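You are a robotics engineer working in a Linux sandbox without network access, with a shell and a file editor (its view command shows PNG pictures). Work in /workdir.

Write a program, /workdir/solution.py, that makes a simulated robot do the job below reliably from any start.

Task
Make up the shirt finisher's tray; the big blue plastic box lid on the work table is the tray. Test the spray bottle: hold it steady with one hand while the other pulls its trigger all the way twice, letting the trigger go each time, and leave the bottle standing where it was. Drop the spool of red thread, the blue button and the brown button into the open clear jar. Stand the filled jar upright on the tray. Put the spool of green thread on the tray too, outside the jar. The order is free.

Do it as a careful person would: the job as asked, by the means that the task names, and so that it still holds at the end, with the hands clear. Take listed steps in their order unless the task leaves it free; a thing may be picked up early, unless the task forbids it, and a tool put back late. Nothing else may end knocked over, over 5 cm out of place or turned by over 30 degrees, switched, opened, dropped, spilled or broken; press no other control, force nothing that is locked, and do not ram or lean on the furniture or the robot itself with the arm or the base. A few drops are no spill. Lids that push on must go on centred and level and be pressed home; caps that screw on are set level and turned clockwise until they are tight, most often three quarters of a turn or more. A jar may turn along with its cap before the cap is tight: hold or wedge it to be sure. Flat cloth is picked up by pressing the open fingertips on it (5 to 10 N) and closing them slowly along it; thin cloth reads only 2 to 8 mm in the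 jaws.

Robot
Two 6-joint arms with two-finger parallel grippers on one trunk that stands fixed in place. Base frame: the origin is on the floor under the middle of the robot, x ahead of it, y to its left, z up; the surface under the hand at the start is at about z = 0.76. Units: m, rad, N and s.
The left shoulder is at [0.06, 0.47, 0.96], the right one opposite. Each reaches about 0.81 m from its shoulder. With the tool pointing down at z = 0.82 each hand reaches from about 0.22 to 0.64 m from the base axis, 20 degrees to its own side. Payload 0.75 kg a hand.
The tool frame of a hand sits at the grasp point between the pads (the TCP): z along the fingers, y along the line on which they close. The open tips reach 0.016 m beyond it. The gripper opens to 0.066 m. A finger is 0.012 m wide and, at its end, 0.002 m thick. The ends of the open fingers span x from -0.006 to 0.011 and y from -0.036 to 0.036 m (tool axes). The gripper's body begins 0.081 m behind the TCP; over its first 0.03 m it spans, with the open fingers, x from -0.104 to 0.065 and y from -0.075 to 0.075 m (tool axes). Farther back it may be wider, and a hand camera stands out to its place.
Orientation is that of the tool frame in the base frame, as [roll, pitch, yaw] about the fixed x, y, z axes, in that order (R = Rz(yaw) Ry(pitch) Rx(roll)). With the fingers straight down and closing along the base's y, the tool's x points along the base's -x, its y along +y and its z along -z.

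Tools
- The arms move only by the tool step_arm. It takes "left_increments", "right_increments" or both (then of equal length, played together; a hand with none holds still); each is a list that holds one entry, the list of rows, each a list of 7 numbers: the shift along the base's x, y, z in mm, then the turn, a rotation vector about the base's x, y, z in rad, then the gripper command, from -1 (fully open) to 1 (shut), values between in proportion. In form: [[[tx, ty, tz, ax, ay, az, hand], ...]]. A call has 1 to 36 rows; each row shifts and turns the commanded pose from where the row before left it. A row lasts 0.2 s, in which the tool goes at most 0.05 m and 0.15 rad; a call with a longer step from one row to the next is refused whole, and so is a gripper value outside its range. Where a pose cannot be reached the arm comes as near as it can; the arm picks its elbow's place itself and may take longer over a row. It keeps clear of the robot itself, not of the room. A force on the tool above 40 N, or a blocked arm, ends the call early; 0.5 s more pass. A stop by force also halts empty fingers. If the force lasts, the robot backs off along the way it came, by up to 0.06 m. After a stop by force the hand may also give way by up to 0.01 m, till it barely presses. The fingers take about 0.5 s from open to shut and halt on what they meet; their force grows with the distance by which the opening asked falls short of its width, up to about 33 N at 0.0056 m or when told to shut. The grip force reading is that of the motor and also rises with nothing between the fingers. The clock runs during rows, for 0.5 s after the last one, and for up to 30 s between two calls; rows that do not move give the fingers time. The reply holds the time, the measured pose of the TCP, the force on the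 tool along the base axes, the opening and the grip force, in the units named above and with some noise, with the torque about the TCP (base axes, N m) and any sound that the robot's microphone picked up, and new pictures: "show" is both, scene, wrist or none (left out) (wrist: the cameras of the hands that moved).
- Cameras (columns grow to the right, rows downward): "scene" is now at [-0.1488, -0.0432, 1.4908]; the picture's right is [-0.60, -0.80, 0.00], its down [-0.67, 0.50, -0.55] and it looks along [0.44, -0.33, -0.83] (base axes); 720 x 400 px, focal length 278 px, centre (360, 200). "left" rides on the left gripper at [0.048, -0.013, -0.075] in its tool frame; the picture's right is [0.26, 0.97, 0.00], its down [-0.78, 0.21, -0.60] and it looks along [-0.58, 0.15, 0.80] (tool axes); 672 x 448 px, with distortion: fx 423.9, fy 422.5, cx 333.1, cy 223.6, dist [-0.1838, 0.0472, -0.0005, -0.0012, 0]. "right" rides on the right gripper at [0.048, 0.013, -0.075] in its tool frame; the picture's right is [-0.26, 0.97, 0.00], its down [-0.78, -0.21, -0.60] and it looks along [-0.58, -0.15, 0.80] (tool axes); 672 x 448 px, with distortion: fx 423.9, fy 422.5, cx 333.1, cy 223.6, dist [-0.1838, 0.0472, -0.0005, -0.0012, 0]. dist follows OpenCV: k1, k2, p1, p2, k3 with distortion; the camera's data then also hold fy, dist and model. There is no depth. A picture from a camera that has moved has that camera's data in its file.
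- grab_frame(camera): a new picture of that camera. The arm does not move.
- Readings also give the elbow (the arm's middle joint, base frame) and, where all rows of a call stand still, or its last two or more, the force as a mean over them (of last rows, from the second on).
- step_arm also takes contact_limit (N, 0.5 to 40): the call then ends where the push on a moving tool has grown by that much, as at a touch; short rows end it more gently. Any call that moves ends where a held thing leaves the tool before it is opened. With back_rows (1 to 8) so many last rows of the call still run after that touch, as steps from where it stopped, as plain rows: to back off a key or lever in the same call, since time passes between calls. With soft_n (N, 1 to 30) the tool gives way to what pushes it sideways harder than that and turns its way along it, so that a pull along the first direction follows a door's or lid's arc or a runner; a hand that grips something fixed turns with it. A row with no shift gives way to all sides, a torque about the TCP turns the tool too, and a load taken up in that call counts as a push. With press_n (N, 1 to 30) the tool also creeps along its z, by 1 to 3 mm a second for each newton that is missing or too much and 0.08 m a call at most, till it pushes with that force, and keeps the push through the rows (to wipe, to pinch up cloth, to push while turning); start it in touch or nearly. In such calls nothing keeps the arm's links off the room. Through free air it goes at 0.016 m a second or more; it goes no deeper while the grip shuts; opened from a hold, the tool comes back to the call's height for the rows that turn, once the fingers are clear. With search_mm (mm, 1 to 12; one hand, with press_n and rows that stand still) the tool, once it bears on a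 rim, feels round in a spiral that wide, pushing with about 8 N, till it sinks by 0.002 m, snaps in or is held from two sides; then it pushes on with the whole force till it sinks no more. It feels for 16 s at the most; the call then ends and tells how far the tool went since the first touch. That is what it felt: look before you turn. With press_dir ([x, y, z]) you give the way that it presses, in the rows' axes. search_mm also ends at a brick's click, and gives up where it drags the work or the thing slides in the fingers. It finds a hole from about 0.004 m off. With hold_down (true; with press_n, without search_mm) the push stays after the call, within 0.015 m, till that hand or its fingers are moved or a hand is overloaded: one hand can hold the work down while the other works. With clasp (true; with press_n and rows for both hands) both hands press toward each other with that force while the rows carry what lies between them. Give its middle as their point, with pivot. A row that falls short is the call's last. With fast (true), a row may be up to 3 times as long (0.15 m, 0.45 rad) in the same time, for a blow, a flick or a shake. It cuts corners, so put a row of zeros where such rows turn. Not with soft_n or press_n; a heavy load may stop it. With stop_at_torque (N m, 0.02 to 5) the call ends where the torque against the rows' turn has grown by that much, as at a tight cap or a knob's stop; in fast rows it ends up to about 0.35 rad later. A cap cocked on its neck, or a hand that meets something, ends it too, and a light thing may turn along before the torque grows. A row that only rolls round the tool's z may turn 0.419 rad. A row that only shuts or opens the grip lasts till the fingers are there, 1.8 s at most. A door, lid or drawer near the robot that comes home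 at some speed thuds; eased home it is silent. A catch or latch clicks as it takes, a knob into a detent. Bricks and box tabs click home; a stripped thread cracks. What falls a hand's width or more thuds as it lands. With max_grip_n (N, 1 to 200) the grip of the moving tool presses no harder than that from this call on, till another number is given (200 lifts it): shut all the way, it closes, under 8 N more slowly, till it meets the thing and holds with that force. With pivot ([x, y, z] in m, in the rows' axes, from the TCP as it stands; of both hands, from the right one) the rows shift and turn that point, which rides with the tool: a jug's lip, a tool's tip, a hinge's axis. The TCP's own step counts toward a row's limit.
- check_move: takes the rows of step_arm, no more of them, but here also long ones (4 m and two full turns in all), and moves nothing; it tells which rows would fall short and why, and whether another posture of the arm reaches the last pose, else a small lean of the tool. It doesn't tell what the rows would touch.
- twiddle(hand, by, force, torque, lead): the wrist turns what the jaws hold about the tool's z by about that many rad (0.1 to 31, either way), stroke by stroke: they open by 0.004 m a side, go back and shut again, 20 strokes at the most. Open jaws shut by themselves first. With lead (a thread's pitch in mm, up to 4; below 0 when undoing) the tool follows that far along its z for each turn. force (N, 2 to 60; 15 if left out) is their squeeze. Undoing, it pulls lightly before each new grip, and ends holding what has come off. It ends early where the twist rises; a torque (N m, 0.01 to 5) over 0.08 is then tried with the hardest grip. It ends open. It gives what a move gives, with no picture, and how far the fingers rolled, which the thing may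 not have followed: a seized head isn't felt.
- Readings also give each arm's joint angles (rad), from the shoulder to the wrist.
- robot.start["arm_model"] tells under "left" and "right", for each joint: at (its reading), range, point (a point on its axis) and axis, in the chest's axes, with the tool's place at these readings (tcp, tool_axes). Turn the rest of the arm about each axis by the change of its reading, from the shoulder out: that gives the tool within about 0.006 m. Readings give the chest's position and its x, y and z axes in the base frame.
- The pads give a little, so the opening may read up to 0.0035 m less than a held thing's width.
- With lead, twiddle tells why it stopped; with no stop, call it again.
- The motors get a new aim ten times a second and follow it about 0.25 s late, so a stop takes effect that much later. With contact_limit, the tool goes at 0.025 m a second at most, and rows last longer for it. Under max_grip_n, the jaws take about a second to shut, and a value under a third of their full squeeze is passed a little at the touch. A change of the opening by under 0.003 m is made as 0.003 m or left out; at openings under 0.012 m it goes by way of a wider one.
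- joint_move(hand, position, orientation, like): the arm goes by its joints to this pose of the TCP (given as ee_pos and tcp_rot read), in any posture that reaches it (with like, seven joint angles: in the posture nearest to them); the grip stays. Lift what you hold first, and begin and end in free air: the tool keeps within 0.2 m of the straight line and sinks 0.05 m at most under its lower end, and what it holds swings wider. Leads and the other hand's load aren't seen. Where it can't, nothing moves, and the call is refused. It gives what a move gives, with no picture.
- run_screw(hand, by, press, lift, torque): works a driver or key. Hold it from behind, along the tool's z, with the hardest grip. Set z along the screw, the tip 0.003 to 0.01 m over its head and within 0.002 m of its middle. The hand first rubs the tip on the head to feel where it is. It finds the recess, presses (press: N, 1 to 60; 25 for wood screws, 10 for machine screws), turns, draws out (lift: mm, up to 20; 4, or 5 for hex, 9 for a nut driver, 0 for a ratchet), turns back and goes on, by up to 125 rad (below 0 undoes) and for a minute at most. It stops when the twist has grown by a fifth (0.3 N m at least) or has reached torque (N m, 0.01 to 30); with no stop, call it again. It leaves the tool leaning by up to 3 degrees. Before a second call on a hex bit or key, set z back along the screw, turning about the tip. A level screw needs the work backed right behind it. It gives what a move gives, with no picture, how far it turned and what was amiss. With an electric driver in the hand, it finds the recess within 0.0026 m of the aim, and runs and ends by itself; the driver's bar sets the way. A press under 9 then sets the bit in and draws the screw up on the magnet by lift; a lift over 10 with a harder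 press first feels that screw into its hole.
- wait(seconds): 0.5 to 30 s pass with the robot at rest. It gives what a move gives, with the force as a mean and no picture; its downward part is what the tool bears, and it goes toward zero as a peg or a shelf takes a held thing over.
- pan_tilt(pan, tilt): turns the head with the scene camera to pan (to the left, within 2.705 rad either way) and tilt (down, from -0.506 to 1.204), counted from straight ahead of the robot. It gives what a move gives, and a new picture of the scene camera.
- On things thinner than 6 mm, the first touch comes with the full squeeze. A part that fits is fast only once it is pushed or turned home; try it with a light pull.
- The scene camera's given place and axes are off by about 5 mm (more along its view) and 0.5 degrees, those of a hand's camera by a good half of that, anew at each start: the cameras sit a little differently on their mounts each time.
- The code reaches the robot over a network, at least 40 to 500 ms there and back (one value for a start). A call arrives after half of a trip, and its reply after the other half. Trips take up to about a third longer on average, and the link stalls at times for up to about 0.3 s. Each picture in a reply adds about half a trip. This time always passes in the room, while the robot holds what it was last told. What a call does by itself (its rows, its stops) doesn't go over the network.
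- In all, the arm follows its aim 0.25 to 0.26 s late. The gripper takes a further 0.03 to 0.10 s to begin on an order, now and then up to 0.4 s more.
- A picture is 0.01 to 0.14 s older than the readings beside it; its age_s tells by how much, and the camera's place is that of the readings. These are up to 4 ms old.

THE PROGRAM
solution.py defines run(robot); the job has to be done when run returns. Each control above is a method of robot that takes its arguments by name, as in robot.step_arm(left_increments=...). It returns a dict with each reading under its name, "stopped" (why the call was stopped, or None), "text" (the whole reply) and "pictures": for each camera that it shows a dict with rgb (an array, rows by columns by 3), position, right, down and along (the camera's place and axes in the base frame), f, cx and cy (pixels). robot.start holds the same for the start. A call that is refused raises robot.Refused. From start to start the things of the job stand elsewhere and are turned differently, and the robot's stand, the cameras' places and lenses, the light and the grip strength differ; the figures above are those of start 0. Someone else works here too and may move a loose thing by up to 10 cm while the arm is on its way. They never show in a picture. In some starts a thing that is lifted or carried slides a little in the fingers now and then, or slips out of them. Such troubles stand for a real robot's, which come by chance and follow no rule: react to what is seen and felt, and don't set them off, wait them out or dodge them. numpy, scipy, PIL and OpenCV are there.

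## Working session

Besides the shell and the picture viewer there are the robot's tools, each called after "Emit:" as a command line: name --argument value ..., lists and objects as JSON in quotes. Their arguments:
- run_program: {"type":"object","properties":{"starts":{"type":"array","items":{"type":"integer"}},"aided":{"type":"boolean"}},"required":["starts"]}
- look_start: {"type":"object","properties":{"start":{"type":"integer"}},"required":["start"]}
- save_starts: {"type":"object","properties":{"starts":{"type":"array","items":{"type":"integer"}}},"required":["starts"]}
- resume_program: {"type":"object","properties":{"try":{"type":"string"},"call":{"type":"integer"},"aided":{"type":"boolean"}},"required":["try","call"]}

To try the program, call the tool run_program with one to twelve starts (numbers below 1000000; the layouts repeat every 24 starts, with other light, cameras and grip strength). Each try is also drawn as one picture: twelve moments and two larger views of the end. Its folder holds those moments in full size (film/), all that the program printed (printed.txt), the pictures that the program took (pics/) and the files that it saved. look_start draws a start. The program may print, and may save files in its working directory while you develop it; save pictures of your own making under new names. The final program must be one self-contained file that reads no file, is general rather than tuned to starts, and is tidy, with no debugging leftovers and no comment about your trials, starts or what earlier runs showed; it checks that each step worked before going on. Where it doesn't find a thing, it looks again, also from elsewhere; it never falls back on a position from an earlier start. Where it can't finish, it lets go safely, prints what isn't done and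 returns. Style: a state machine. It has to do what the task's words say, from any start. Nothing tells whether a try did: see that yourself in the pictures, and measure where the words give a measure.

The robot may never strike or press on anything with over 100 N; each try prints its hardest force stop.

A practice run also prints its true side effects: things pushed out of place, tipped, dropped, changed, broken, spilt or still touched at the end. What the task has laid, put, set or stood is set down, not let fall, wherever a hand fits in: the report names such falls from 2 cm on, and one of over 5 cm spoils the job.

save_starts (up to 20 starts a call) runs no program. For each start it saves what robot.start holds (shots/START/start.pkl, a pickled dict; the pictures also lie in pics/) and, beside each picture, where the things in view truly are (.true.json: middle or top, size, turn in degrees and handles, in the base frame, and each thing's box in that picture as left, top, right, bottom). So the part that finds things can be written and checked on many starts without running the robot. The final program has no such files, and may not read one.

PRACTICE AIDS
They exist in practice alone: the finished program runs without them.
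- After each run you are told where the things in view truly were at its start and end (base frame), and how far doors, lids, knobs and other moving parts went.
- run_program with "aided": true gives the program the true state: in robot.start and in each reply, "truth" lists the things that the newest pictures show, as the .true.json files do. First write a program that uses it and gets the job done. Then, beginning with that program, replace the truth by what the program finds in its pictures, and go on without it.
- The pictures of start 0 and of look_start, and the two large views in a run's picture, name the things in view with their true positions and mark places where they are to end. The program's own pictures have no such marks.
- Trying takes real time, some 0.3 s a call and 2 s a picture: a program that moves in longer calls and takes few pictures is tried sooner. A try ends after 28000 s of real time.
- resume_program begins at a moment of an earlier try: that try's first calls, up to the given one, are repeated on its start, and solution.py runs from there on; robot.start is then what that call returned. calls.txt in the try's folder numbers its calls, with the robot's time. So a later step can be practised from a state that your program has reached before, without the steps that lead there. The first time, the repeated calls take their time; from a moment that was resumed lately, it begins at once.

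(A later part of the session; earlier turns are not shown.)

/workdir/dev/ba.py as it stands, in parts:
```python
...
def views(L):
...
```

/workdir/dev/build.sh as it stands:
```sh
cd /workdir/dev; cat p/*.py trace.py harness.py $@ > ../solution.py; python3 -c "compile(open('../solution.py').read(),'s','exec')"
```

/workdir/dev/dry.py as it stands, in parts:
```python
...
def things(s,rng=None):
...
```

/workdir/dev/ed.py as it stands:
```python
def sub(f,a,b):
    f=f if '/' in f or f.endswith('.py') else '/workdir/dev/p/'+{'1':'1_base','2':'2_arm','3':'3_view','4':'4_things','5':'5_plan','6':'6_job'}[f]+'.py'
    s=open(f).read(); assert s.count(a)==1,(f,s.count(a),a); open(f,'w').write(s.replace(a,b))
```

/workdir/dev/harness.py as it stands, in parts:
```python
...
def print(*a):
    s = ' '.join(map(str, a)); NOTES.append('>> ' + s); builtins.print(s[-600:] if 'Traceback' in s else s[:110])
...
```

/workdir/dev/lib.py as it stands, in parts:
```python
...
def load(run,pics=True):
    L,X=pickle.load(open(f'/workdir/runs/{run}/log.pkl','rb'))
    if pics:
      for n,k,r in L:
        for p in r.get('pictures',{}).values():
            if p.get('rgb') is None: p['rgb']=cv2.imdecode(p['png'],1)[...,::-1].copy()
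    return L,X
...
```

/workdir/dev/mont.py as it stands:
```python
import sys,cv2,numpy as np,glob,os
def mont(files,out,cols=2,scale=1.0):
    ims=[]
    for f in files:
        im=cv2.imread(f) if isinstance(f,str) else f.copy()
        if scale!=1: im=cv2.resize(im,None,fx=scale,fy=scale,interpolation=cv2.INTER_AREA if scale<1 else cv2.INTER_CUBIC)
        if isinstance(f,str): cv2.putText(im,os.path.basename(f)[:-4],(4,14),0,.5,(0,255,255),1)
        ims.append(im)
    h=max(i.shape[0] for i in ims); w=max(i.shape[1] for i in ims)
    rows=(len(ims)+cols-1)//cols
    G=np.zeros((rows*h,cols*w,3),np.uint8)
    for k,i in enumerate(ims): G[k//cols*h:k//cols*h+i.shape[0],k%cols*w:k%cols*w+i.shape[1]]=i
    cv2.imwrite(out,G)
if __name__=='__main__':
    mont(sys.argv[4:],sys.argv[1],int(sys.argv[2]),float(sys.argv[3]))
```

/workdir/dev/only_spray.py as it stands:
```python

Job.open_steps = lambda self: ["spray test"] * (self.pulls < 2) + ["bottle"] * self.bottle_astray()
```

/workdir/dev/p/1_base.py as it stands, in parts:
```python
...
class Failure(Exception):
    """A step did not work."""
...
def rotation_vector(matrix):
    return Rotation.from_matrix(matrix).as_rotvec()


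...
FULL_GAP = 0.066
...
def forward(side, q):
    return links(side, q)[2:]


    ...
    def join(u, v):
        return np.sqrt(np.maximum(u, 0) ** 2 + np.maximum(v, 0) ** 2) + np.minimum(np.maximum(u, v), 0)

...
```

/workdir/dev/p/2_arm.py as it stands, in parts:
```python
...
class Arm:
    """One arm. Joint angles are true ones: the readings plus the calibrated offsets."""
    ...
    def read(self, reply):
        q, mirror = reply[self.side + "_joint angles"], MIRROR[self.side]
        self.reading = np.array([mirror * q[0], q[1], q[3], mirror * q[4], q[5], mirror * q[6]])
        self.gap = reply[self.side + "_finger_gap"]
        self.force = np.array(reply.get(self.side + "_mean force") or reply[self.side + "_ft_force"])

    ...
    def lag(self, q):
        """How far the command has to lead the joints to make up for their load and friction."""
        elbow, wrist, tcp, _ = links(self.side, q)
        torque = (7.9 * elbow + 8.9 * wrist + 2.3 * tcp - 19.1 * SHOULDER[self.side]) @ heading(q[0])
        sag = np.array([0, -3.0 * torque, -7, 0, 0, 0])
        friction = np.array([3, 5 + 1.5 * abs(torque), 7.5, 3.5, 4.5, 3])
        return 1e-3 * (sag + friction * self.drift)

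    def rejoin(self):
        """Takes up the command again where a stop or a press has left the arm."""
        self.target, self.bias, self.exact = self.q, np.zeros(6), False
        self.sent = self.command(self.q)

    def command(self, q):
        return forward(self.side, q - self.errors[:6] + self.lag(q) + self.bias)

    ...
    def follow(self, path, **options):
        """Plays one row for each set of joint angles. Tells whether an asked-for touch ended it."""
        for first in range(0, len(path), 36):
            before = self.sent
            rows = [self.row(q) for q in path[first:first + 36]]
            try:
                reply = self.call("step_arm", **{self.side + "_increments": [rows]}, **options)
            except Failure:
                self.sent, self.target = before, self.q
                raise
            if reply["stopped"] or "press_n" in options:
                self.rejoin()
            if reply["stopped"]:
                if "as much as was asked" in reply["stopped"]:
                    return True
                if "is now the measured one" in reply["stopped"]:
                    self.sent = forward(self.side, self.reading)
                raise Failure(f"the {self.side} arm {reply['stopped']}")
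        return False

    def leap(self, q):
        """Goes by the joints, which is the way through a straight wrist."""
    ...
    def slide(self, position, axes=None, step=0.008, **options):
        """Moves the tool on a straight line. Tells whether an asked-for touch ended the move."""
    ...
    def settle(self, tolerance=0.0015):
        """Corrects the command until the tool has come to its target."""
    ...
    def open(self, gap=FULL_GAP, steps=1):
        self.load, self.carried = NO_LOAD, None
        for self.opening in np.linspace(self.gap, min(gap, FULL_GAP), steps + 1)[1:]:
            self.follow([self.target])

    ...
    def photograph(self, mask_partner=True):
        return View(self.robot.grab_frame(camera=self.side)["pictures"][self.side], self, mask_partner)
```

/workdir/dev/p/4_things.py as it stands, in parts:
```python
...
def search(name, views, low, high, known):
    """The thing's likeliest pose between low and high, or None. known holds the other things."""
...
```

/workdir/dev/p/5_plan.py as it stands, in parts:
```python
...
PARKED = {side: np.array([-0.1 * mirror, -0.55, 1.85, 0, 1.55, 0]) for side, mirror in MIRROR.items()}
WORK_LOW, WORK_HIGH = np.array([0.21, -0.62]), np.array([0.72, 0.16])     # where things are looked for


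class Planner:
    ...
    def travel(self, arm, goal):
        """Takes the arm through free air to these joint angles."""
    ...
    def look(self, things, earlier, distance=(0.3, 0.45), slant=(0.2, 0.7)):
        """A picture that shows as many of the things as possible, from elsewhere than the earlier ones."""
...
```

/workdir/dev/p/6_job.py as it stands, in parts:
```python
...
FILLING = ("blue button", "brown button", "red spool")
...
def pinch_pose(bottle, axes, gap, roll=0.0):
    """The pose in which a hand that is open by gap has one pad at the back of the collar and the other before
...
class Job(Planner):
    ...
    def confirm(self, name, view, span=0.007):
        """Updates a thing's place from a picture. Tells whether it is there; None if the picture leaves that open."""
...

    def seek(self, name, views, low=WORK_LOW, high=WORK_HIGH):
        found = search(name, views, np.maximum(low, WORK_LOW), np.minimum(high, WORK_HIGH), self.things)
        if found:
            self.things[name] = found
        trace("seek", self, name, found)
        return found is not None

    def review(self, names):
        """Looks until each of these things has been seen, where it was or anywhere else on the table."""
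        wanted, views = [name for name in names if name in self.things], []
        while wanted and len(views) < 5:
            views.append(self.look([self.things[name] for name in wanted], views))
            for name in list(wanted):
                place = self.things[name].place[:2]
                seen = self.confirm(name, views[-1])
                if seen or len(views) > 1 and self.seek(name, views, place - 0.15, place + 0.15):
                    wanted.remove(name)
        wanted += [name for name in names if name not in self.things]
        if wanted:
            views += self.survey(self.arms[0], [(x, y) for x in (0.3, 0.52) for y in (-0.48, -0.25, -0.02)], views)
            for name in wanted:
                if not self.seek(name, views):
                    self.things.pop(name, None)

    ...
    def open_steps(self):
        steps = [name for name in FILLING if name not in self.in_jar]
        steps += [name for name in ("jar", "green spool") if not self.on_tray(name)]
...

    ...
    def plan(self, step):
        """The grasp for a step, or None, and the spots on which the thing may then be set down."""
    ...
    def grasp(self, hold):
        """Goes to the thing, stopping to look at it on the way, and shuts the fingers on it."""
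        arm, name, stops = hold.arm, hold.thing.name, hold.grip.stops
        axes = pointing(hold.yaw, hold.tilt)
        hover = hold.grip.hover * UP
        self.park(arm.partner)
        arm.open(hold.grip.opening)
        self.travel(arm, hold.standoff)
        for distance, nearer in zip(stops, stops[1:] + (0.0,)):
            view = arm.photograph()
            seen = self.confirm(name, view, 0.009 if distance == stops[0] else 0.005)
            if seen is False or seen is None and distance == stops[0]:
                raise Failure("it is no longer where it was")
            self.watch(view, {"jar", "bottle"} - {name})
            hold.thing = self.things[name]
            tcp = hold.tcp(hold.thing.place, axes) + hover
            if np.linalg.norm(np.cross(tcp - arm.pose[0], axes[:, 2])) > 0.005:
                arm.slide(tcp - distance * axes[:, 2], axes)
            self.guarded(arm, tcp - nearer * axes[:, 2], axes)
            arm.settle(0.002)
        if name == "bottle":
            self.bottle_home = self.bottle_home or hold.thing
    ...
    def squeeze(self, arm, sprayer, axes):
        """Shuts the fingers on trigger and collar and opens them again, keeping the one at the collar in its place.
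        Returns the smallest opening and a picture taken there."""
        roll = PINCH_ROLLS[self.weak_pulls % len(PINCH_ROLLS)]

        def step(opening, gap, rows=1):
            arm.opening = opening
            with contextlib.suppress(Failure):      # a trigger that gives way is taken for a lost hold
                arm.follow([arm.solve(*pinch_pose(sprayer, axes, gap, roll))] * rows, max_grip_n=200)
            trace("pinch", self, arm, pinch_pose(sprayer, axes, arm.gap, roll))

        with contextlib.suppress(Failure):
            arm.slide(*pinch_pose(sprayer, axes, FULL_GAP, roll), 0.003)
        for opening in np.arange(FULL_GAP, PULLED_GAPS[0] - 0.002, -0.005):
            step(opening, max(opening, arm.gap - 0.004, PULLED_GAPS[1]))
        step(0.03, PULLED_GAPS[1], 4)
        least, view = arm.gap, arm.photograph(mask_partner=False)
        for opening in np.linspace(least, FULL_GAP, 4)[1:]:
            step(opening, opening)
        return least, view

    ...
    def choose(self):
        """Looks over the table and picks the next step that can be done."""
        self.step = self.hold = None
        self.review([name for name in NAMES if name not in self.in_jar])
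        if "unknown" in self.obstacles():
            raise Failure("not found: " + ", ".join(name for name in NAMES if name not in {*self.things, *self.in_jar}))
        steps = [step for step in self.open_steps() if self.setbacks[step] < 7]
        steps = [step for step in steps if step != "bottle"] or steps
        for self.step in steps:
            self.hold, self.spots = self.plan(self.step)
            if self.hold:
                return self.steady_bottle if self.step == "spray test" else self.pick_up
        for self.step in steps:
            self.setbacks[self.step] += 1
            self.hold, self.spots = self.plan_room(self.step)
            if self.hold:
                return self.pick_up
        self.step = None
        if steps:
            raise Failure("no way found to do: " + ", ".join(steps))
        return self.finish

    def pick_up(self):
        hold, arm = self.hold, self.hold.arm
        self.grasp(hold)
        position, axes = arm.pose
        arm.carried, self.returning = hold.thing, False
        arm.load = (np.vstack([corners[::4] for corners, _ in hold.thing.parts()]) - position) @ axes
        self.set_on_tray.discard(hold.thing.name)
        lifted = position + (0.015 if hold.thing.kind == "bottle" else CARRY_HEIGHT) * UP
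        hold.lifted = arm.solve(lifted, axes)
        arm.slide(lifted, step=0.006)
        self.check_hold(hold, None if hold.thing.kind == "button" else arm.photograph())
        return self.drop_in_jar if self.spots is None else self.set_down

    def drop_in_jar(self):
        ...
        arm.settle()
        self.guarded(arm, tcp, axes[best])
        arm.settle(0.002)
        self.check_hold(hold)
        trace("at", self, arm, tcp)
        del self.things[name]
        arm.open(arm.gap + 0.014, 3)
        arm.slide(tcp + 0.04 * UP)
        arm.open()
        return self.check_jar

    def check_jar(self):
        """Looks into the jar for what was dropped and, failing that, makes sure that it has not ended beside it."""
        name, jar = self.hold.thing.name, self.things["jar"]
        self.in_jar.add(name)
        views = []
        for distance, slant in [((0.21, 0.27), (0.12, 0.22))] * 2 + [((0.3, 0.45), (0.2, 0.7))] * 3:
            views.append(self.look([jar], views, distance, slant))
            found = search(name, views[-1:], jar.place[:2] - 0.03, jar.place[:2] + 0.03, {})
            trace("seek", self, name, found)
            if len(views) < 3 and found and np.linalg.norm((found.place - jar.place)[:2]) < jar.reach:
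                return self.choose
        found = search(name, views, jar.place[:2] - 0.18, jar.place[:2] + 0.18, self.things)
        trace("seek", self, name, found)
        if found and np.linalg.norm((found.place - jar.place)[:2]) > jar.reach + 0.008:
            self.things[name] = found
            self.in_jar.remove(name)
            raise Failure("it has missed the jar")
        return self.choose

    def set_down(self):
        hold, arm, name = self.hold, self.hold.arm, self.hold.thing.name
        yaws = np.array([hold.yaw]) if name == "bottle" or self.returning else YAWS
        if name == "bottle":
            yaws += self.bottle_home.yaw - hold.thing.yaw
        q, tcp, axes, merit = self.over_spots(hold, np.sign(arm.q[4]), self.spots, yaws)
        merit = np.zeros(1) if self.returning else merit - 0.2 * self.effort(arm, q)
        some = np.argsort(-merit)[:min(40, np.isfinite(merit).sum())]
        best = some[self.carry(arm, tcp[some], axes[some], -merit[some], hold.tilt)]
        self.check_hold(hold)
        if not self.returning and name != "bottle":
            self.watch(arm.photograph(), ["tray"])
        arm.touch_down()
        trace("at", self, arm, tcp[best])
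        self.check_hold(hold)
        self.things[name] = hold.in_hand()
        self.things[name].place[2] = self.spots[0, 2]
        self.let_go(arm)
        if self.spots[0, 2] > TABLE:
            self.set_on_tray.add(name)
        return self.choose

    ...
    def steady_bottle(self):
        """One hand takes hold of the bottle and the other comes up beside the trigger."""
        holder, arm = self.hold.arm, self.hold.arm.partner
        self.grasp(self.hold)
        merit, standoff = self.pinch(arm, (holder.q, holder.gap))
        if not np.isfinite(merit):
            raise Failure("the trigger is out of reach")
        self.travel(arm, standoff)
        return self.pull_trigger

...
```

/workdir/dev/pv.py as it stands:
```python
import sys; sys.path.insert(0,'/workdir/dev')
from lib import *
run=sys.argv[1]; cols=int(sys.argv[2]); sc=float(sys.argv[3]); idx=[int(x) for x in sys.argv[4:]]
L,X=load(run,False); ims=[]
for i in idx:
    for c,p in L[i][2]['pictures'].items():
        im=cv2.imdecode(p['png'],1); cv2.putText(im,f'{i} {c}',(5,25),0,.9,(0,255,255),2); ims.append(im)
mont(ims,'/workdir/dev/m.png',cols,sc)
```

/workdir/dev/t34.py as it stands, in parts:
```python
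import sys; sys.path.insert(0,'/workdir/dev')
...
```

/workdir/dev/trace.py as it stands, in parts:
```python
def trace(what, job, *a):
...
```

```bash
cd /workdir/dev; grep -h STOPPED ../runs/015_*/notes.txt | cut -c1-200 | sed 's/^[0-9]* //' | sed 's/row [0-9]*/row/' | sort | uniq -c; python3 - <<'E'
from lib import *
for run in ['015_start11','015_start19','015_start5','015_start12','015_start9']:
    L,X=load(run,False)
    for i,(n,k,r) in enumerate(L):
        if r.get('stopped'):
            side='left' if 'right_increments' in k else 'right'
            P=[(j,np.array(L[j][2][side+'_ee_pos'])) for j in range(i-2,i+5) if side+'_ee_pos' in L[j][2]]
            print(run,i,side,r['stopped'][30:60],[list((1000*(p-P[0][1])).round()) for j,p in P[1:]])
E
```

```text
      2 STOPPED stopped in row (left hand): the held thing left the tool; the commanded pose is now the measured one
      2 STOPPED stopped in row (right hand): the arm was blocked (hand on the other arm); the commanded pose is now the measured one
      9 STOPPED stopped in row (right hand): the held thing left the tool; the commanded pose is now the measured one
015_start11 328 left  the held thing left the tool; [[np.float64(-1.0), np.float64(-1.0), np.float64(1.0)], [np.float64(-1.0), np.float64(-1.0), np.float64(1.0)], [np.float64(0.0), np.float64(-3.0), np.float64(3.0)], [np.float64(1.0), np.float64(-3.0), np.float64(3.0)], [np.float64(1.0), np.float64(-3.0), np.float64(3.0)], [np.float64(1.0), np.float64(-3.0), np.float64(3.0)]]
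015_start11 329 left  the held thing left the tool; [[np.float64(0.0), np.float64(-0.0), np.float64(0.0)], [np.float64(1.0), np.float64(-1.0), np.float64(2.0)], [np.float64(2.0), np.float64(-1.0), np.float64(3.0)], [np.float64(2.0), np.float64(-1.0), np.float64(3.0)], [np.float64(2.0), np.float64(-1.0), np.float64(3.0)]]
015_start11 359 left  the held thing left the tool; [[np.float64(-0.0), np.float64(-0.0), np.float64(0.0)], [np.float64(0.0), np.float64(-0.0), np.float64(0.0)], [np.float64(-0.0), np.float64(-1.0), np.float64(1.0)], [np.float64(-0.0), np.float64(-1.0), np.float64(1.0)], [np.float64(-0.0), np.float64(-1.0), np.float64(1.0)], [np.float64(-0.0), np.float64(-1.0), np.float64(1.0)]]
015_start11 360 left  the held thing left the tool; [[np.float64(0.0), np.float64(0.0), np.float64(0.0)], [np.float64(0.0), np.float64(-1.0), np.float64(1.0)], [np.float64(0.0), np.float64(-1.0), np.float64(1.0)], [np.float64(0.0), np.float64(-1.0), np.float64(1.0)], [np.float64(0.0), np.float64(-1.0), np.float64(1.0)]]
015_start19 104 left : the held thing left the tool [[np.float64(0.0), np.float64(0.0), np.float64(0.0)], [np.float64(0.0), np.float64(0.0), np.float64(0.0)], [np.float64(0.0), np.float64(0.0), np.float64(0.0)], [np.float64(0.0), np.float64(0.0), np.float64(0.0)], [np.float64(0.0), np.float64(0.0), np.float64(0.0)], [np.float64(0.0), np.float64(0.0), np.float64(0.0)]]
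015_start19 432 right the held thing left the tool;  [[np.float64(1.0), np.float64(0.0), np.float64(0.0)], [np.float64(1.0), np.float64(1.0), np.float64(-0.0)], [np.float64(1.0), np.float64(1.0), np.float64(0.0)], [np.float64(1.0), np.float64(1.0), np.float64(0.0)], [np.float64(1.0), np.float64(1.0), np.float64(0.0)], [np.float64(1.0), np.float64(1.0), np.float64(0.0)]]
015_start19 514 right the held thing left the tool;  [[np.float64(1.0), np.float64(1.0), np.float64(1.0)], [np.float64(-0.0), np.float64(2.0), np.float64(1.0)], [np.float64(-1.0), np.float64(3.0), np.float64(1.0)], [np.float64(-1.0), np.float64(4.0), np.float64(1.0)], [np.float64(-1.0), np.float64(4.0), np.float64(1.0)], [np.float64(-1.0), np.float64(4.0), np.float64(1.0)]]
015_start5 299 left  the arm was blocked (hand on  [[np.float64(-5.0), np.float64(-3.0), np.float64(0.0)], [np.float64(-6.0), np.float64(-3.0), np.float64(3.0)], [np.float64(-6.0), np.float64(-3.0), np.float64(3.0)], [np.float64(-6.0), np.float64(-3.0), np.float64(3.0)], [np.float64(-6.0), np.float64(-3.0), np.float64(3.0)], [np.float64(-9.0), np.float64(-5.0), np.float64(4.0)]]
015_start5 368 left  the held thing left the tool; [[np.float64(-0.0), np.float64(-0.0), np.float64(0.0)], [np.float64(-0.0), np.float64(-0.0), np.float64(0.0)], [np.float64(-0.0), np.float64(-0.0), np.float64(0.0)], [np.float64(-0.0), np.float64(-0.0), np.float64(0.0)], [np.float64(-0.0), np.float64(-0.0), np.float64(0.0)]]
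015_start5 394 left  the held thing left the tool; [[np.float64(-2.0), np.float64(-1.0), np.float64(0.0)], [np.float64(-1.0), np.float64(-0.0), np.float64(0.0)], [np.float64(-0.0), np.float64(-0.0), np.float64(0.0)], [np.float64(-0.0), np.float64(-0.0), np.float64(0.0)], [np.float64(-0.0), np.float64(-0.0), np.float64(0.0)], [np.float64(-0.0), np.float64(-0.0), np.float64(0.0)]]
015_start5 395 left  the held thing left the tool; [[np.float64(1.0), np.float64(0.0), np.float64(0.0)], [np.float64(1.0), np.float64(1.0), np.float64(0.0)], [np.float64(1.0), np.float64(1.0), np.float64(0.0)], [np.float64(1.0), np.float64(1.0), np.float64(0.0)], [np.float64(1.0), np.float64(1.0), np.float64(0.0)]]
015_start9 311 left  the held thing left the tool; [[np.float64(-1.0), np.float64(-1.0), np.float64(-0.0)], [np.float64(0.0), np.float64(-0.0), np.float64(-0.0)], [np.float64(1.0), np.float64(-1.0), np.float64(1.0)], [np.float64(0.0), np.float64(-1.0), np.float64(1.0)], [np.float64(0.0), np.float64(-1.0), np.float64(1.0)], [np.float64(0.0), np.float64(-1.0), np.float64(1.0)]]
```

```bash
cd /workdir/dev; python3 - <<'E'
from lib import *
for run,side,stop,later in [('015_start11','left',360,384),('015_start5','left',395,420),('015_start6','left',282,300),('015_start19','right',432,460),('015_start9','left',311,None)]:
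    L,X=load(run,False); F=[x for x in X if x[0]=='follow' and x[2]==side]
    x=[x for x in F if x[1]<stop][-1]; r=L[stop][2]
    p=np.array(r[side+'_ee_pos']); R=Rotation.from_euler('xyz',r[side+'_tcp_rot']).as_matrix()
    y=[y for y in F if y[1]==later][0] if later else [y for y in F if y[1]>stop and not y[6].any()][0]
    a,A=forward(side,y[4]-y[8][:6]); b,B=forward(side,y[3]-y[8][:6])
    print(run,'measured-sent',(1000*(p-x[7][0])).round(),np.degrees(rotation_vector(R@x[7][1].T)).round(1),'| later offset',(1000*(a-b)).round(),np.degrees(rotation_vector(A@B.T)).round(1))
E
```

```text
015_start11 measured-sent [ 1. -2.  0.] [-1.5 -0.9  0.4] | later offset [ 2. -2.  7.] [ 0.8 -2.9 -1.2]
015_start5 measured-sent [-21.  -7. -35.] [ 3.3  6.7 -1.7] | later offset [-20.  -6. -23.] [3.7 3.6 3.9]
015_start6 measured-sent [-14.  -4. -19.] [ 3.7  5.7 -1.6] | later offset [-12.  -3.  -9.] [2.8 4.4 1.7]
015_start19 measured-sent [ 4.  2. -1.] [-0.1  0.1 -0.5] | later offset [9. 1. 4.] [0.3 0.2 0.6]
015_start9 measured-sent [ 0.  1. -4.] [ 0.4  0.4 -0.3] | later offset [ 1. -1.  0.] [-0.1 -0.   0.4]
```

```bash
cd /workdir/dev; python3 t34.py 015_start19 right 96 112 | cut -c1-200;  python3 t34.py 015_start5 right 360 384 | cut -c1-200; sed -n '/^8[0-9] hold brown/,/^13[0-9] /p' ../runs/015_start19/notes.txt | cut -c1-150 | head -50
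```

```text
96 6 tgt [-0.44  0.25  2.58  1.18  0.61  0.56] d [-1.  0. -0.] [-0.  0. -0.] bias 0.005 F [-6.8, -0.1, 7.3] []
97 8 tgt [-0.44  0.27  2.58  1.21  0.59  0.53] d [0. 0. 0.] [0. 0. 0.] bias 0.0 F [-7.8, -1.4, 11.9] []
98 8 tgt [-0.44  0.27  2.58  1.21  0.59  0.53] d [0. 0. 0.] [0. 0. 0.] bias 0.0 F [-9.5, -1.3, 16.1] []
99 8 tgt [-0.44  0.27  2.58  1.21  0.59  0.53] d [ 2. -1.  0.] [ 0. -0. -0.] bias 0.0 F [-4.9, 2.4, 12.9] []
100 9 tgt [-0.44  0.06  2.57  0.94  0.7   0.86] d [-1.  1. -4.] [0. 0. 0.] bias 0.0 F [-1.5, 1.2, -12.4] []
101 joint_move
102 5 tgt [-0.32 -0.06  2.55  0.75  0.75  0.96] d [ 0. -0. -1.] [ 0.  0. -0.] bias 0.0 F [-1.6, -1.0, -10.9] []
103 12 tgt [-0.06 -0.02  2.28  0.54  1.17  0.97] d [-0. -1. -1.] [-0. -0. -0.] bias 0.0 F [-11.9, 0.4, -1.4] []
104 step_arm right_increments stopped in row 14 (right hand): the held thing left the tool; the commanded pose is now the measured one
105 1 tgt [0.02 0.   1.93 0.01 1.22 0.8 ] d [ 0. -0.  1.] [-0. -0. -0.] bias 0.0 F [-7.4, -1.6, -5.5] []
106 1 tgt [0.02 0.   1.93 0.01 1.22 0.8 ] d [ 0. -0.  1.] [-0. -0. -0.] bias 0.0 F [-1.6, -0.2, -1.1] []
107 1 tgt [0.02 0.   1.93 0.01 1.22 0.8 ] d [ 0. -0.  1.] [-0. -0. -0.] bias 0.0 F [-1.9, -0.9, -1.6] []
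108 10 tgt [ 0.02 -0.05  1.74  0.01  1.46  0.81] d [2. 0. 2.] [0. 0. 0.] bias 0.0 F [0.6, 1.4, -9.7] []
110 1 tgt [ 0.02 -0.05  1.74  0.01  1.46  0.81] d [ 2. -1.  2.] [-0. -0.  0.] bias 0.0 F [-1.6, 0.2, -0.5] []
111 joint_move
360 2 tgt [ 0.39  0.49  1.98 -1.35 -1.39  0.66] d [-1. -0. -3.] [-0.  0.  0.] bias 0.008 F [2.1, 0.7, 4.3] []
361 2 tgt [ 0.39  0.49  1.98 -1.35 -1.39  0.66] d [-1. -0. -3.] [-0.  1. -0.] bias 0.005 F [-0.2, -1.0, -2.0] []
362 2 tgt [ 0.39  0.49  1.98 -1.35 -1.39  0.66] d [-0.  0. -3.] [-0.  0. -0.] bias 0.005 F [-2.7, -1.5, -4.7] []
363 2 tgt [ 0.39  0.49  1.98 -1.35 -1.39  0.66] d [-0.  0.  1.] [-0. -0.  0.] bias 0.008 F [-1.0, 0.4, -9.4] []
364 6 tgt [ 0.39  0.51  1.98 -1.34 -1.4   0.39] d [-0.  1.  5.] [0. 0. 0.] bias 0.008 F [2.7, -1.0, 5.9] []
365 1 tgt [ 0.39  0.51  1.98 -1.34 -1.4   0.39] d [-0.  1.  5.] [0. 0. 0.] bias 0.008 F [1.6, -0.8, 5.2] []
366 1 tgt [ 0.38  0.51  1.98 -1.34 -1.4   0.4 ] d [-1.  0.  5.] [0. 0. 0.] bias 0.008 F [-12.8, -6.3, 5.2] ['heard: click']
367 1 tgt [ 0.38  0.51  1.97 -1.35 -1.4   0.4 ] d [-0.  0.  6.] [ 0. -0.  0.] bias 0.008 F [-12.6, -5.2, 6.1] []
368 step_arm right_increments stopped in row 1 (right hand): the held thing left the tool; the commanded pose is now the measured one
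369 1 tgt [ 0.38  0.51  1.96 -1.35 -1.4   0.41] d [-0.  1.  5.] [0. 0. 0.] bias 0.0 F [5.9, 1.9, 1.3] []
370 1 tgt [ 0.38  0.51  1.96 -1.35 -1.4   0.41] d [-0.  1.  5.] [0. 0. 0.] bias 0.0 F [6.5, 0.6, 2.2] []
371 4 tgt [ 0.38  0.51  1.96 -1.35 -1.4   0.41] d [-0.  1.  5.] [0. 0. 0.] bias 0.0 F [3.7, 0.0, 2.4] []
373 1 tgt [ 0.38  0.51  1.96 -1.35 -1.4   0.41] d [1. 1. 5.] [ 1. -1. -0.] bias 0.0 F [7.0, 5.1, -0.8] []
374 1 tgt [ 0.38  0.51  1.97 -1.34 -1.4   0.4 ] d [2. 0. 5.] [ 0. -1. -0.] bias 0.0 F [11.5, 2.1, -10.0] []
375 1 tgt [ 0.39  0.51  1.98 -1.34 -1.4   0.39] d [2. 0. 5.] [ 0. -1. -0.] bias 0.0 F [12.2, 1.5, -8.2] []
376 6 tgt [ 0.39  0.49  1.98 -1.35 -1.39  0.66] d [2. 1. 5.] [ 0. -1.  0.] bias 0.0 F [-0.9, -2.7, -9.2] []
377 2 tgt [ 0.39  0.49  1.98 -1.35 -1.39  0.66] d [-0. -0.  2.] [ 0. -0. -0.] bias 0.008 F [5.7, 2.5, 0.6] []
378 2 tgt [ 0.39  0.49  1.98 -1.35 -1.39  0.66] d [-0. -0.  2.] [ 0. -0. -0.] bias 0.01 F [0.0, -0.7, 4.2] []
379 2 tgt [ 0.39  0.49  1.98 -1.35 -1.39  0.66] d [-0.  0.  2.] [ 0. -0.  0.] bias 0.015 F [-11.0, -3.9, 4.3] []
380 2 tgt [ 0.39  0.49  1.98 -1.35 -1.39  0.66] d [-0.  0.  2.] [ 0. -0.  0.] bias 0.018 F [-5.5, -2.7, 4.8] []
381 2 tgt [ 0.39  0.49  1.98 -1.35 -1.39  0.66] d [-0.  0. -1.] [-0.  0.  0.] bias 0.019 F [-6.0, -1.6, 5.0] []
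382 12 tgt [ 0.15  0.45  2.05 -1.53 -1.54  0.65] d [-0. -1. -1.] [ 0.  0. -0.] bias 0.019 F [11.5, 3.7, -8.2] []
85 hold brown button right -120 -32 [-0.6   0.01  2.55  0.81  0.82  0.85] 3.19
89 confirm brown button r sh1.00 e2.17 c0.35 [-2.  -0.2]
94 confirm brown button r sh1.00 e2.19 c0.24 [-0.3  0.2]
98 at err [-0.6 -0.1  1. ] F [-8.32 -1.07 12.94] gap 0.0391
99 shut err [ 0.9 -0.7  1.3] F [-5.83  2.17 11.91] gap 0.0206
104 STOPPED stopped in row 14 (right hand): the held thing left the tool; the commanded pose is now the measured one
>> brown button: the right arm stopped in row 14 (right hand): the held thing left the tool; the commanded pose is now the measured one
113 confirm tray r sh0.68 e2.28 c0.65 [ 1.6 -0.2]
113 confirm bottle r sh0.90 e1.48 c0.56 [ 0.8 -0.2]
113 confirm jar r sh0.97 e1.50 c0.00 [ 1.2 -0.2]
113 confirm green spool r sh1.00 e1.47 c0.54 [ 1.2 -1.2]
115 confirm red spool r sh1.00 e1.09 c0.23 [ 2.3 -1. ]
115 seek brown button None
117 seek brown button None
119 seek brown button None
121 seek brown button None
137 seek brown button [562.9 127.2 760. ] 0  e1.07 c0.67 s1.4
```

```bash
cd /workdir/dev; sed -n '1,/hold brown/p' ../runs/015_start5/notes.txt | grep -E "blue|>>|explored" | cut -c1-150 | head -40; python3 - <<'E'
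from lib import *
for run in ['015_start5','015_start12','015_start9','013_start4','014_start0']:
    L,X=load(run,False); out=[];last=None
    for i,(n,k,r) in enumerate(L):
        T={t['name']:t for t in r.get('truth',[])}; a=T.get('spray trigger',{}).get('now')
        h=[l for l in r.get('text','').split('\n') if l.startswith('heard')]
        if h: out.append(f'{i}:{h[0][7:]}({last}->{a})')
        last=a
    print(run,' '.join(out))
E
```

```text
49 seek blue button [ 332.1 -221.7  760. ] 0  e2.33 c0.78 s12.6
49 explored [-0.2 -0.2  0.3  1.  -1.2  1.6] [ 3.   0.9 -0.5] | [-0.2 -0.   0.3  1.  -0.7  0.9] [-1.5  2.8  0.1]
52 confirm blue button r sh1.00 e1.70 c0.63 [ 0.  -0.6]
54 hold blue button right -30 32 [ 1.14  0.3   2.08 -0.7   0.95  2.14] 1.66
>> blue button: it is no longer where it was
62 confirm blue button r sh1.00 e1.70 c0.58 [-0.2  0. ]
64 hold blue button right -30 32 [ 1.14  0.3   2.08 -0.7   0.96  2.14] 1.44
>> blue button: it is no longer where it was
73 confirm blue button r sh1.00 e1.63 c0.54 [-0.2 -0.2]
75 hold blue button right -30 32 [ 1.14  0.29  2.08 -0.7   0.95  2.14] 1.54
>> blue button: it is no longer where it was
84 confirm blue button r sh0.68 e1.32 c0.31 [-1.3  0.8]
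84 hold blue button right 150 -24 [ 1.07  0.26  2.08 -0.55  0.89 -1.18] 1.95
88 confirm blue button r sh1.00 e2.00 c0.39 [2.4 0.2]
91 confirm blue button r sh1.00 e2.04 c0.40 [0.  0.1]
112 seek blue button None
114 seek blue button None
116 seek blue button None
118 seek blue button None
120 seek blue button None
120 seek blue button None
015_start5 106:thud(-0.0->-0.0) 148:thud(-0.0->-0.0) 186:thud(-0.0->-0.0) 366:click(2.7->7.5) 393:click(2.0->10.5)
015_start12 76:thud(-0.0->-0.0) 110:thud(-0.0->-0.0) 189:thud(-0.0->-0.0) 254:click(6.6->11.5) 276:click(5.2->10.7)
015_start9 80:thud(-0.0->-0.0) 110:thud(-0.0->-0.0) 144:thud(-0.0->-0.0) 311:click(9.4->11.0) 338:click(8.1->10.9)
013_start4 126:click(9.4->12.8) 191:click(4.7->9.1) 244:click(9.5->13.0) 290:click(0.7->4.7)
014_start0 79:click(2.2->10.0) 102:click(7.2->10.3) 124:click(2.1->10.0) 149:click(8.3->10.3) 171:click(4.7->9.5) 197:click(10.0->14.6)
```

```bash
cd /workdir/dev; grep -c "" ../runs/015_*/notes.txt; for s in 19 11 5 9 12 6; do echo -n "$s: "; grep -E "seek (blue|brown|red)" ../runs/015_start$s/notes.txt | awk '$1>60' | awk '{printf "%s %s %s; ", $1,$3,($5=="None"?"None":$(NF-2))}'; echo; done; python3 pv.py 015_start5 3 0.8 59 112 114
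```

```text
../runs/015_start11/notes.txt:191
../runs/015_start12/notes.txt:148
../runs/015_start19/notes.txt:235
../runs/015_start5/notes.txt:191
../runs/015_start6/notes.txt:187
../runs/015_start9/notes.txt:160
19: 79 blue None; 81 blue e1.50; 115 brown None; 117 brown None; 119 brown None; 121 brown None; 137 brown e1.07; 166 red None; 168 red None; 170 red None; 172 red None; 174 red None; 174 red None; 178 brown None; 181 brown None; 183 brown None; 185 brown None; 201 brown None; 242 brown None; 283 brown None; 323 brown None; 407 brown None; 484 brown None; 561 brown None; 583 brown None; 607 brown None; 
11: 82 blue e1.35; 116 brown e1.47; 151 red None; 153 red None; 155 red None; 157 red None; 159 red None; 159 red None; 
5: 112 blue None; 114 blue None; 116 blue None; 118 blue None; 120 blue None; 120 blue None; 154 brown e1.37; 192 red e0.89; 
9: 86 blue e1.57; 116 brown e1.15; 150 red None; 152 red e0.92; 
12: 82 blue None; 84 blue e1.75; 116 brown e1.41; 195 red e0.91; 
6: 87 blue None; 89 blue None; 91 blue None; 93 blue None; 95 blue None; 95 blue None; 126 brown None; 128 brown e1.28; 153 red e1.73; 179 red e1.25; 
```

View /workdir/dev/m.png

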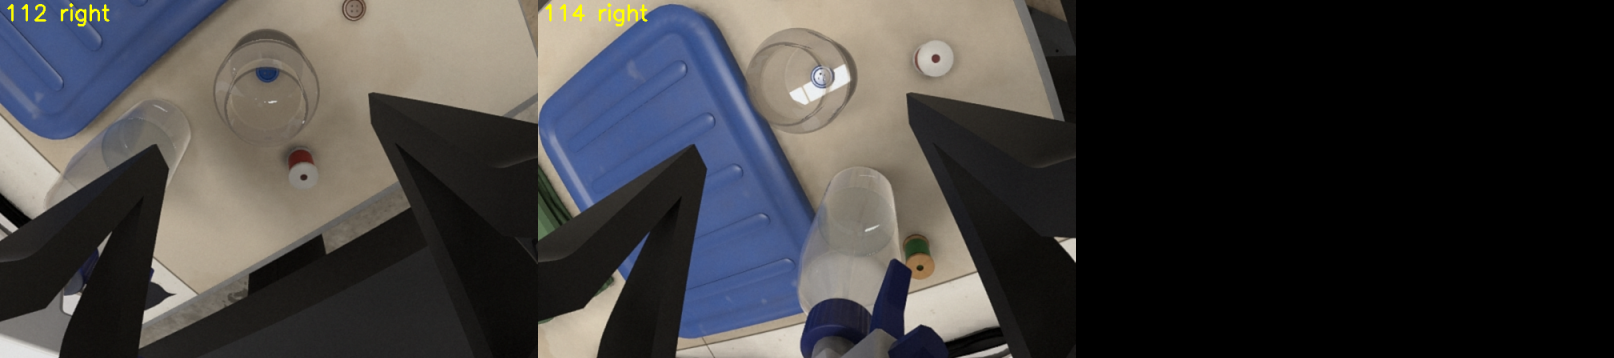

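```bash
cd /workdir/dev; python3 t34.py 015_start5 right 297 312 | cut -c1-140;  python3 t34.py 015_start6 right 280 300 | cut -c1-140; python3 - <<'E'
from lib import *
for run,i in (('015_start5',299),('015_start6',282),('015_start5',368),('015_start19',104)):
    L,X=load(run,False); x=[x for x in X if x[0]=='follow' and x[2]=='right' and x[1]>i][0]; a=Arm.__new__(Arm); a.side='right'; a.drift=np.zeros(6); q=x[4]
    print(run,'sag',(1000*(forward('right',q+a.lag(q))[0]-forward('right',q)[0])).round())
E
```

```text
297 1 tgt [ 0.39  0.55  1.88 -1.38 -1.41  0.45] d [-5.  5. -5.] [-1.  1.  1.] bias 0.05 F [24.4, -1.9, -3.8] []
298 1 tgt [ 0.4   0.54  1.91 -1.37 -1.41  0.43] d [-1.  3. -4.] [-1. -0.  0.] bias 0.05 F [27.2, -0.9, -4.0] []
299 step_arm right_increments stopped in row 6 (right hand): the arm was blocked (hand on the other arm); the commanded pose is now the meas
300 1 tgt [ 0.4   0.54  1.89 -1.4  -1.39  0.55] d [ 0.  0. -0.] [-0. -0.  0.] bias 0.0 F [-1.4, -2.3, -11.6] []
301 1 tgt [ 0.4   0.54  1.89 -1.4  -1.39  0.55] d [ 0.  0. -1.] [-0. -0.  0.] bias 0.0 F [-0.2, -2.6, -12.3] []
302 1 tgt [ 0.4   0.54  1.89 -1.4  -1.39  0.55] d [ 0.  0. -1.] [-0. -0.  0.] bias 0.0 F [0.0, -3.1, -11.4] []
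303 10 tgt [ 0.23  0.5   1.94 -1.53 -1.5   0.55] d [1. 1. 5.] [ 0. -1.  0.] bias 0.0 F [13.0, 4.0, -8.4] []
304 1 tgt [ 0.23  0.5   1.94 -1.53 -1.5   0.55] d [1. 1. 5.] [ 0. -1.  0.] bias 0.0 F [13.1, 4.0, -8.8] []
280 1 tgt [ 0.5   0.5   1.8  -1.46 -1.18  0.61] d [ -3.   1. -15.] [-2.  0.  1.] bias 0.05 F [19.5, -4.3, -0.9] []
281 1 tgt [ 0.51  0.5   1.82 -1.45 -1.18  0.6 ] d [ -0.   1. -13.] [-1. -1.  0.] bias 0.05 F [25.7, -1.8, -2.8] []
282 step_arm right_increments stopped in row 6 (right hand): the arm was blocked (hand on the other arm); the commanded pose is now the meas
283 1 tgt [ 0.51  0.51  1.8  -1.48 -1.16  0.69] d [1. 0. 0.] [-0. -0.  0.] bias 0.0 F [-0.5, -3.5, -11.3] []
284 1 tgt [ 0.51  0.51  1.8  -1.48 -1.16  0.69] d [1. 0. 0.] [-0. -0. -0.] bias 0.0 F [0.0, -3.7, -10.1] []
285 1 tgt [ 0.51  0.51  1.8  -1.48 -1.16  0.69] d [1. 0. 0.] [-0. -0. -0.] bias 0.0 F [-0.3, -2.6, -10.4] []
286 10 tgt [ 0.35  0.42  1.88 -1.6  -1.27  0.71] d [0. 1. 4.] [ 0. -0. -0.] bias 0.0 F [14.0, 6.7, -6.7] []
287 1 tgt [ 0.35  0.42  1.88 -1.6  -1.27  0.71] d [0. 1. 4.] [ 0. -0. -0.] bias 0.0 F [14.3, 7.5, -6.6] []
296 joint_move
297 20 tgt [ 0.2   0.08  1.87 -1.05 -0.31  0.47] d [ 1. -1. -5.] [-0.  0.  0.] bias 0.0 F [5.8, 0.2, -5.7] []
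298 joint_move
299 23 tgt [-0.1  -0.55  1.85  0.    1.55  0.  ] d [ 2. -0. -2.] [0. 1. 0.] bias 0.0 F [2.8, 0.7, -8.9] []
015_start5 sag [ 1.  1. 10.]
015_start6 sag [ 2.  1. 12.]
015_start5 sag [ 1.  1. 10.]
015_start19 sag [2. 0. 6.]
```

```bash
cd /workdir/dev; python3 - <<'E'
from ed import sub
sub('2','''            if reply["stopped"] or "press_n" in options:
                self.rejoin()
            if reply["stopped"]:
                if "as much as was asked" in reply["stopped"]:
                    return True
                if "is now the measured one" in reply["stopped"]:
                    self.sent = forward(self.side, self.reading)
                raise Failure(f"the {self.side} arm {reply['stopped']}")
        return False
''','''            if reply["stopped"]:
                self.halt(reply["stopped"])
                if "as much as was asked" in reply["stopped"]:
                    return True
                raise Failure(f"the {self.side} arm {reply['stopped']}")
            if "press_n" in options:
                self.rejoin()
        return False
''')
sub('2','''        if reply["stopped"]:
            self.rejoin()
            raise Failure(f"the {self.side} arm {reply['stopped']}")

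    def relax''','''        if reply["stopped"]:
            self.halt(reply["stopped"])
            raise Failure(f"the {self.side} arm {reply['stopped']}")

    def relax''')
sub('2','''    def command(self, q):''','''    def halt(self, reason):
        """Takes note of a stop, which may set the commands of both arms to where they are."""
        self.rejoin()
        self.partner.exact = False
        if "is now the measured one" in reason:
            self.partner.rejoin()
            for arm in (self, self.partner):
                arm.sent = forward(arm.side, arm.reading)

    def command(self, q):''')
sub('6','''        self.travel(arm, standoff)
        return self.pull_trigger''','''        arm.open()
        self.travel(arm, standoff)
        return self.pull_trigger''')
sub('6','''            arm.slide(*pinch_pose(sprayer, axes, FULL_GAP, roll), 0.003)
''','''            arm.slide(*pinch_pose(sprayer, axes, FULL_GAP, roll), 0.003)
            arm.settle(0.0025)
''')
sub('6','''        for distance, nearer in zip(stops, stops[1:] + (0.0,)):
            view = arm.photograph()
            seen = self.confirm(name, view, 0.009 if distance == stops[0] else 0.005)
            if seen is False or seen is None and distance == stops[0]:
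                raise Failure("it is no longer where it was")
''','''        sighted = False
        for distance, nearer in zip(stops, stops[1:] + (0.0,)):
            view = arm.photograph()
            seen = self.confirm(name, view, 0.005 if sighted else 0.009)
            sighted = sighted or seen
            if seen is False:
                raise Failure("it is no longer where it was")
            if not sighted and (name in ("jar", "bottle") or not nearer):
                raise Failure("the hand's camera does not show it")
''')
sub('6','''    def seek(self, name, views, low=WORK_LOW, high=WORK_HIGH):
        found = search(name, views, np.maximum(low, WORK_LOW), np.minimum(high, WORK_HIGH), self.things)
        if found:
            self.things[name] = found
        trace("seek", self, name, found)
        return found is not None
''','''    def seek(self, name, views, around=None):
        """Searches the pictures for a thing: all over the free part of the table, or only around a place."""
        low, high = WORK_LOW, WORK_HIGH
        if name != "tray" and "tray" in self.things:
            high = np.minimum(high, [np.inf, self.things["tray"].place[1] + LAUNDRY_FROM_TRAY])
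        if around is not None:
            low, high = np.maximum(low, around[:2] - 0.16), np.minimum(high, around[:2] + 0.16)
        found = search(name, views, low, high, self.things)
        if found:
            self.things[name] = found
        trace("seek", self, name, found)
        return found is not None

    def seen_in_jar(self, name, views):
        """Looks into the jar for a thing, from two sides if need be; the pictures are added to views."""
        jar, tray = self.things["jar"], {"tray": self.things["tray"]}
        for _ in range(2):
            views.append(self.look([jar], views, (0.21, 0.27), (0.12, 0.22)))
            found = search(name, views[-1:], jar.place[:2] - 0.03, jar.place[:2] + 0.03, tray)
            trace("seek", self, name, found)
            if found and np.linalg.norm((found.place - jar.place)[:2]) < jar.reach:
                return True
        return False
''')
sub('6','''        """Looks until each of these things has been seen, where it was or anywhere else on the table."""''','''        """Looks until each of these things has been seen: where it was, in the jar or elsewhere on the table."""''')
sub('6','''                place = self.things[name].place[:2]
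                seen = self.confirm(name, views[-1])
                if seen or len(views) > 1 and self.seek(name, views, place - 0.15, place + 0.15):
                    wanted.remove(name)
        wanted += [name for name in names if name not in self.things]
''','''                if self.confirm(name, views[-1]) or len(views) > 1 and self.seek(name, views, self.things[name].place):
                    wanted.remove(name)
        wanted += [name for name in names if name not in self.things]
        for name in list(wanted) if {"jar", "tray"}.isdisjoint(wanted) else []:
            if name in FILLING and self.seen_in_jar(name, views):
                self.in_jar.add(name)
                self.things.pop(name, None)
                wanted.remove(name)
''')
s=open('p/6_job.py').read()
a=s.index('        name, jar = self.hold.thing.name, self.things["jar"]\n        self.in_jar.add(name)'); b=s.index('    def set_down(self):')
s=s[:a]+'''        name, jar, views = self.hold.thing.name, self.things["jar"], []
        self.in_jar.add(name)
        if not self.seen_in_jar(name, views):
            for _ in range(3):
                views.append(self.look([jar], views))
            if self.seek(name, views, jar.place):
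                if np.linalg.norm((self.things[name].place - jar.place)[:2]) > jar.reach + 0.008:
                    self.in_jar.remove(name)
                    raise Failure("it has missed the jar")
                del self.things[name]
        return self.choose

'''+s[b:]
a=s.index('        steps = [step for step in self.open_steps() if self.setbacks[step] < 7]'); b=s.index('    def pick_up(self):')
s=s[:a]+'''        steps = [step for step in self.open_steps() if self.setbacks[step] < 7]
        work = [step for step in steps if step != "bottle"]
        for self.step in work:
            self.hold, self.spots = self.plan(self.step)
            if self.hold:
                return self.steady_bottle if self.step == "spray test" else self.pick_up
        for self.step in steps:
            self.setbacks[self.step] += 1
            self.hold, self.spots = (self.plan_room if self.step in work else self.plan)(self.step)
            if self.hold:
                return self.pick_up
        self.step = None
        if steps:
            raise Failure("no way found to do: " + ", ".join(steps))
        return self.finish

'''+s[b:]
open('p/6_job.py','w').write(s)
sub('5','''WORK_LOW, WORK_HIGH = np.array([0.21, -0.62]), np.array([0.72, 0.16])     # where things are looked for
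''','''WORK_LOW, WORK_HIGH = np.array([0.21, -0.62]), np.array([0.72, 0.16])     # where things are looked for
LAUNDRY_FROM_TRAY = 0.29                # this far left of the tray's middle the free part of the table ends
''')
E
grep -n "seek(" p/*.py; grep -n "check_jar\|seen_in_jar\|search" dry.py
```

```text
p/6_job.py:112:    def seek(self, name, views, around=None):
p/6_job.py:142:                if self.confirm(name, views[-1]) or len(views) > 1 and self.seek(name, views, self.things[name].place):
p/6_job.py:153:                if not self.seek(name, views):
p/6_job.py:407:        while sum(self.seek(name, views) for name in NAMES if name not in self.things):
p/6_job.py:489:            if self.seek(name, views, jar.place):
41:lib.search=lambda name,views,low,high,known:Thing(name,np.r_[(low+high)/2,TABLE])
```

```bash
cd /workdir/dev; timeout 500 python3 dry.py - 0 19 | cut -c1-400; sh build.sh
```

```text
0 None  blu:r-90/-40 bro:r-75/-16 red:r120/-32 jar:r-15/-32 gre:r-180/-8 bot:l-105/85 [pinch r 98 el0 cam-1 [ 0.2  0.5  2.  -1.6 -1.6  0.7]] <The job is done.> top [50, 50] [-0.07  0.09] [-0.08 -0.09] t407 cpu2
19 None  blu:r-90/-16 bro:r-120/-32 red:r-90/8 jar:r90/0 gre:r135/-24 NONE bot:l--90/75 NONE bot:l--90/75 NONE bot:l--90/65 bot:l-105/75 bot:r28/0 bot:l-90/75 [pinch r 98 el-0 cam+1 [-0.1  0.4  2.1  1.3  1.7  0.6]] bot:r28/-8 <The job is done.> top [50, 50] [-0.07  0.09] [-0.08 -0.09] t436 cpu3
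```

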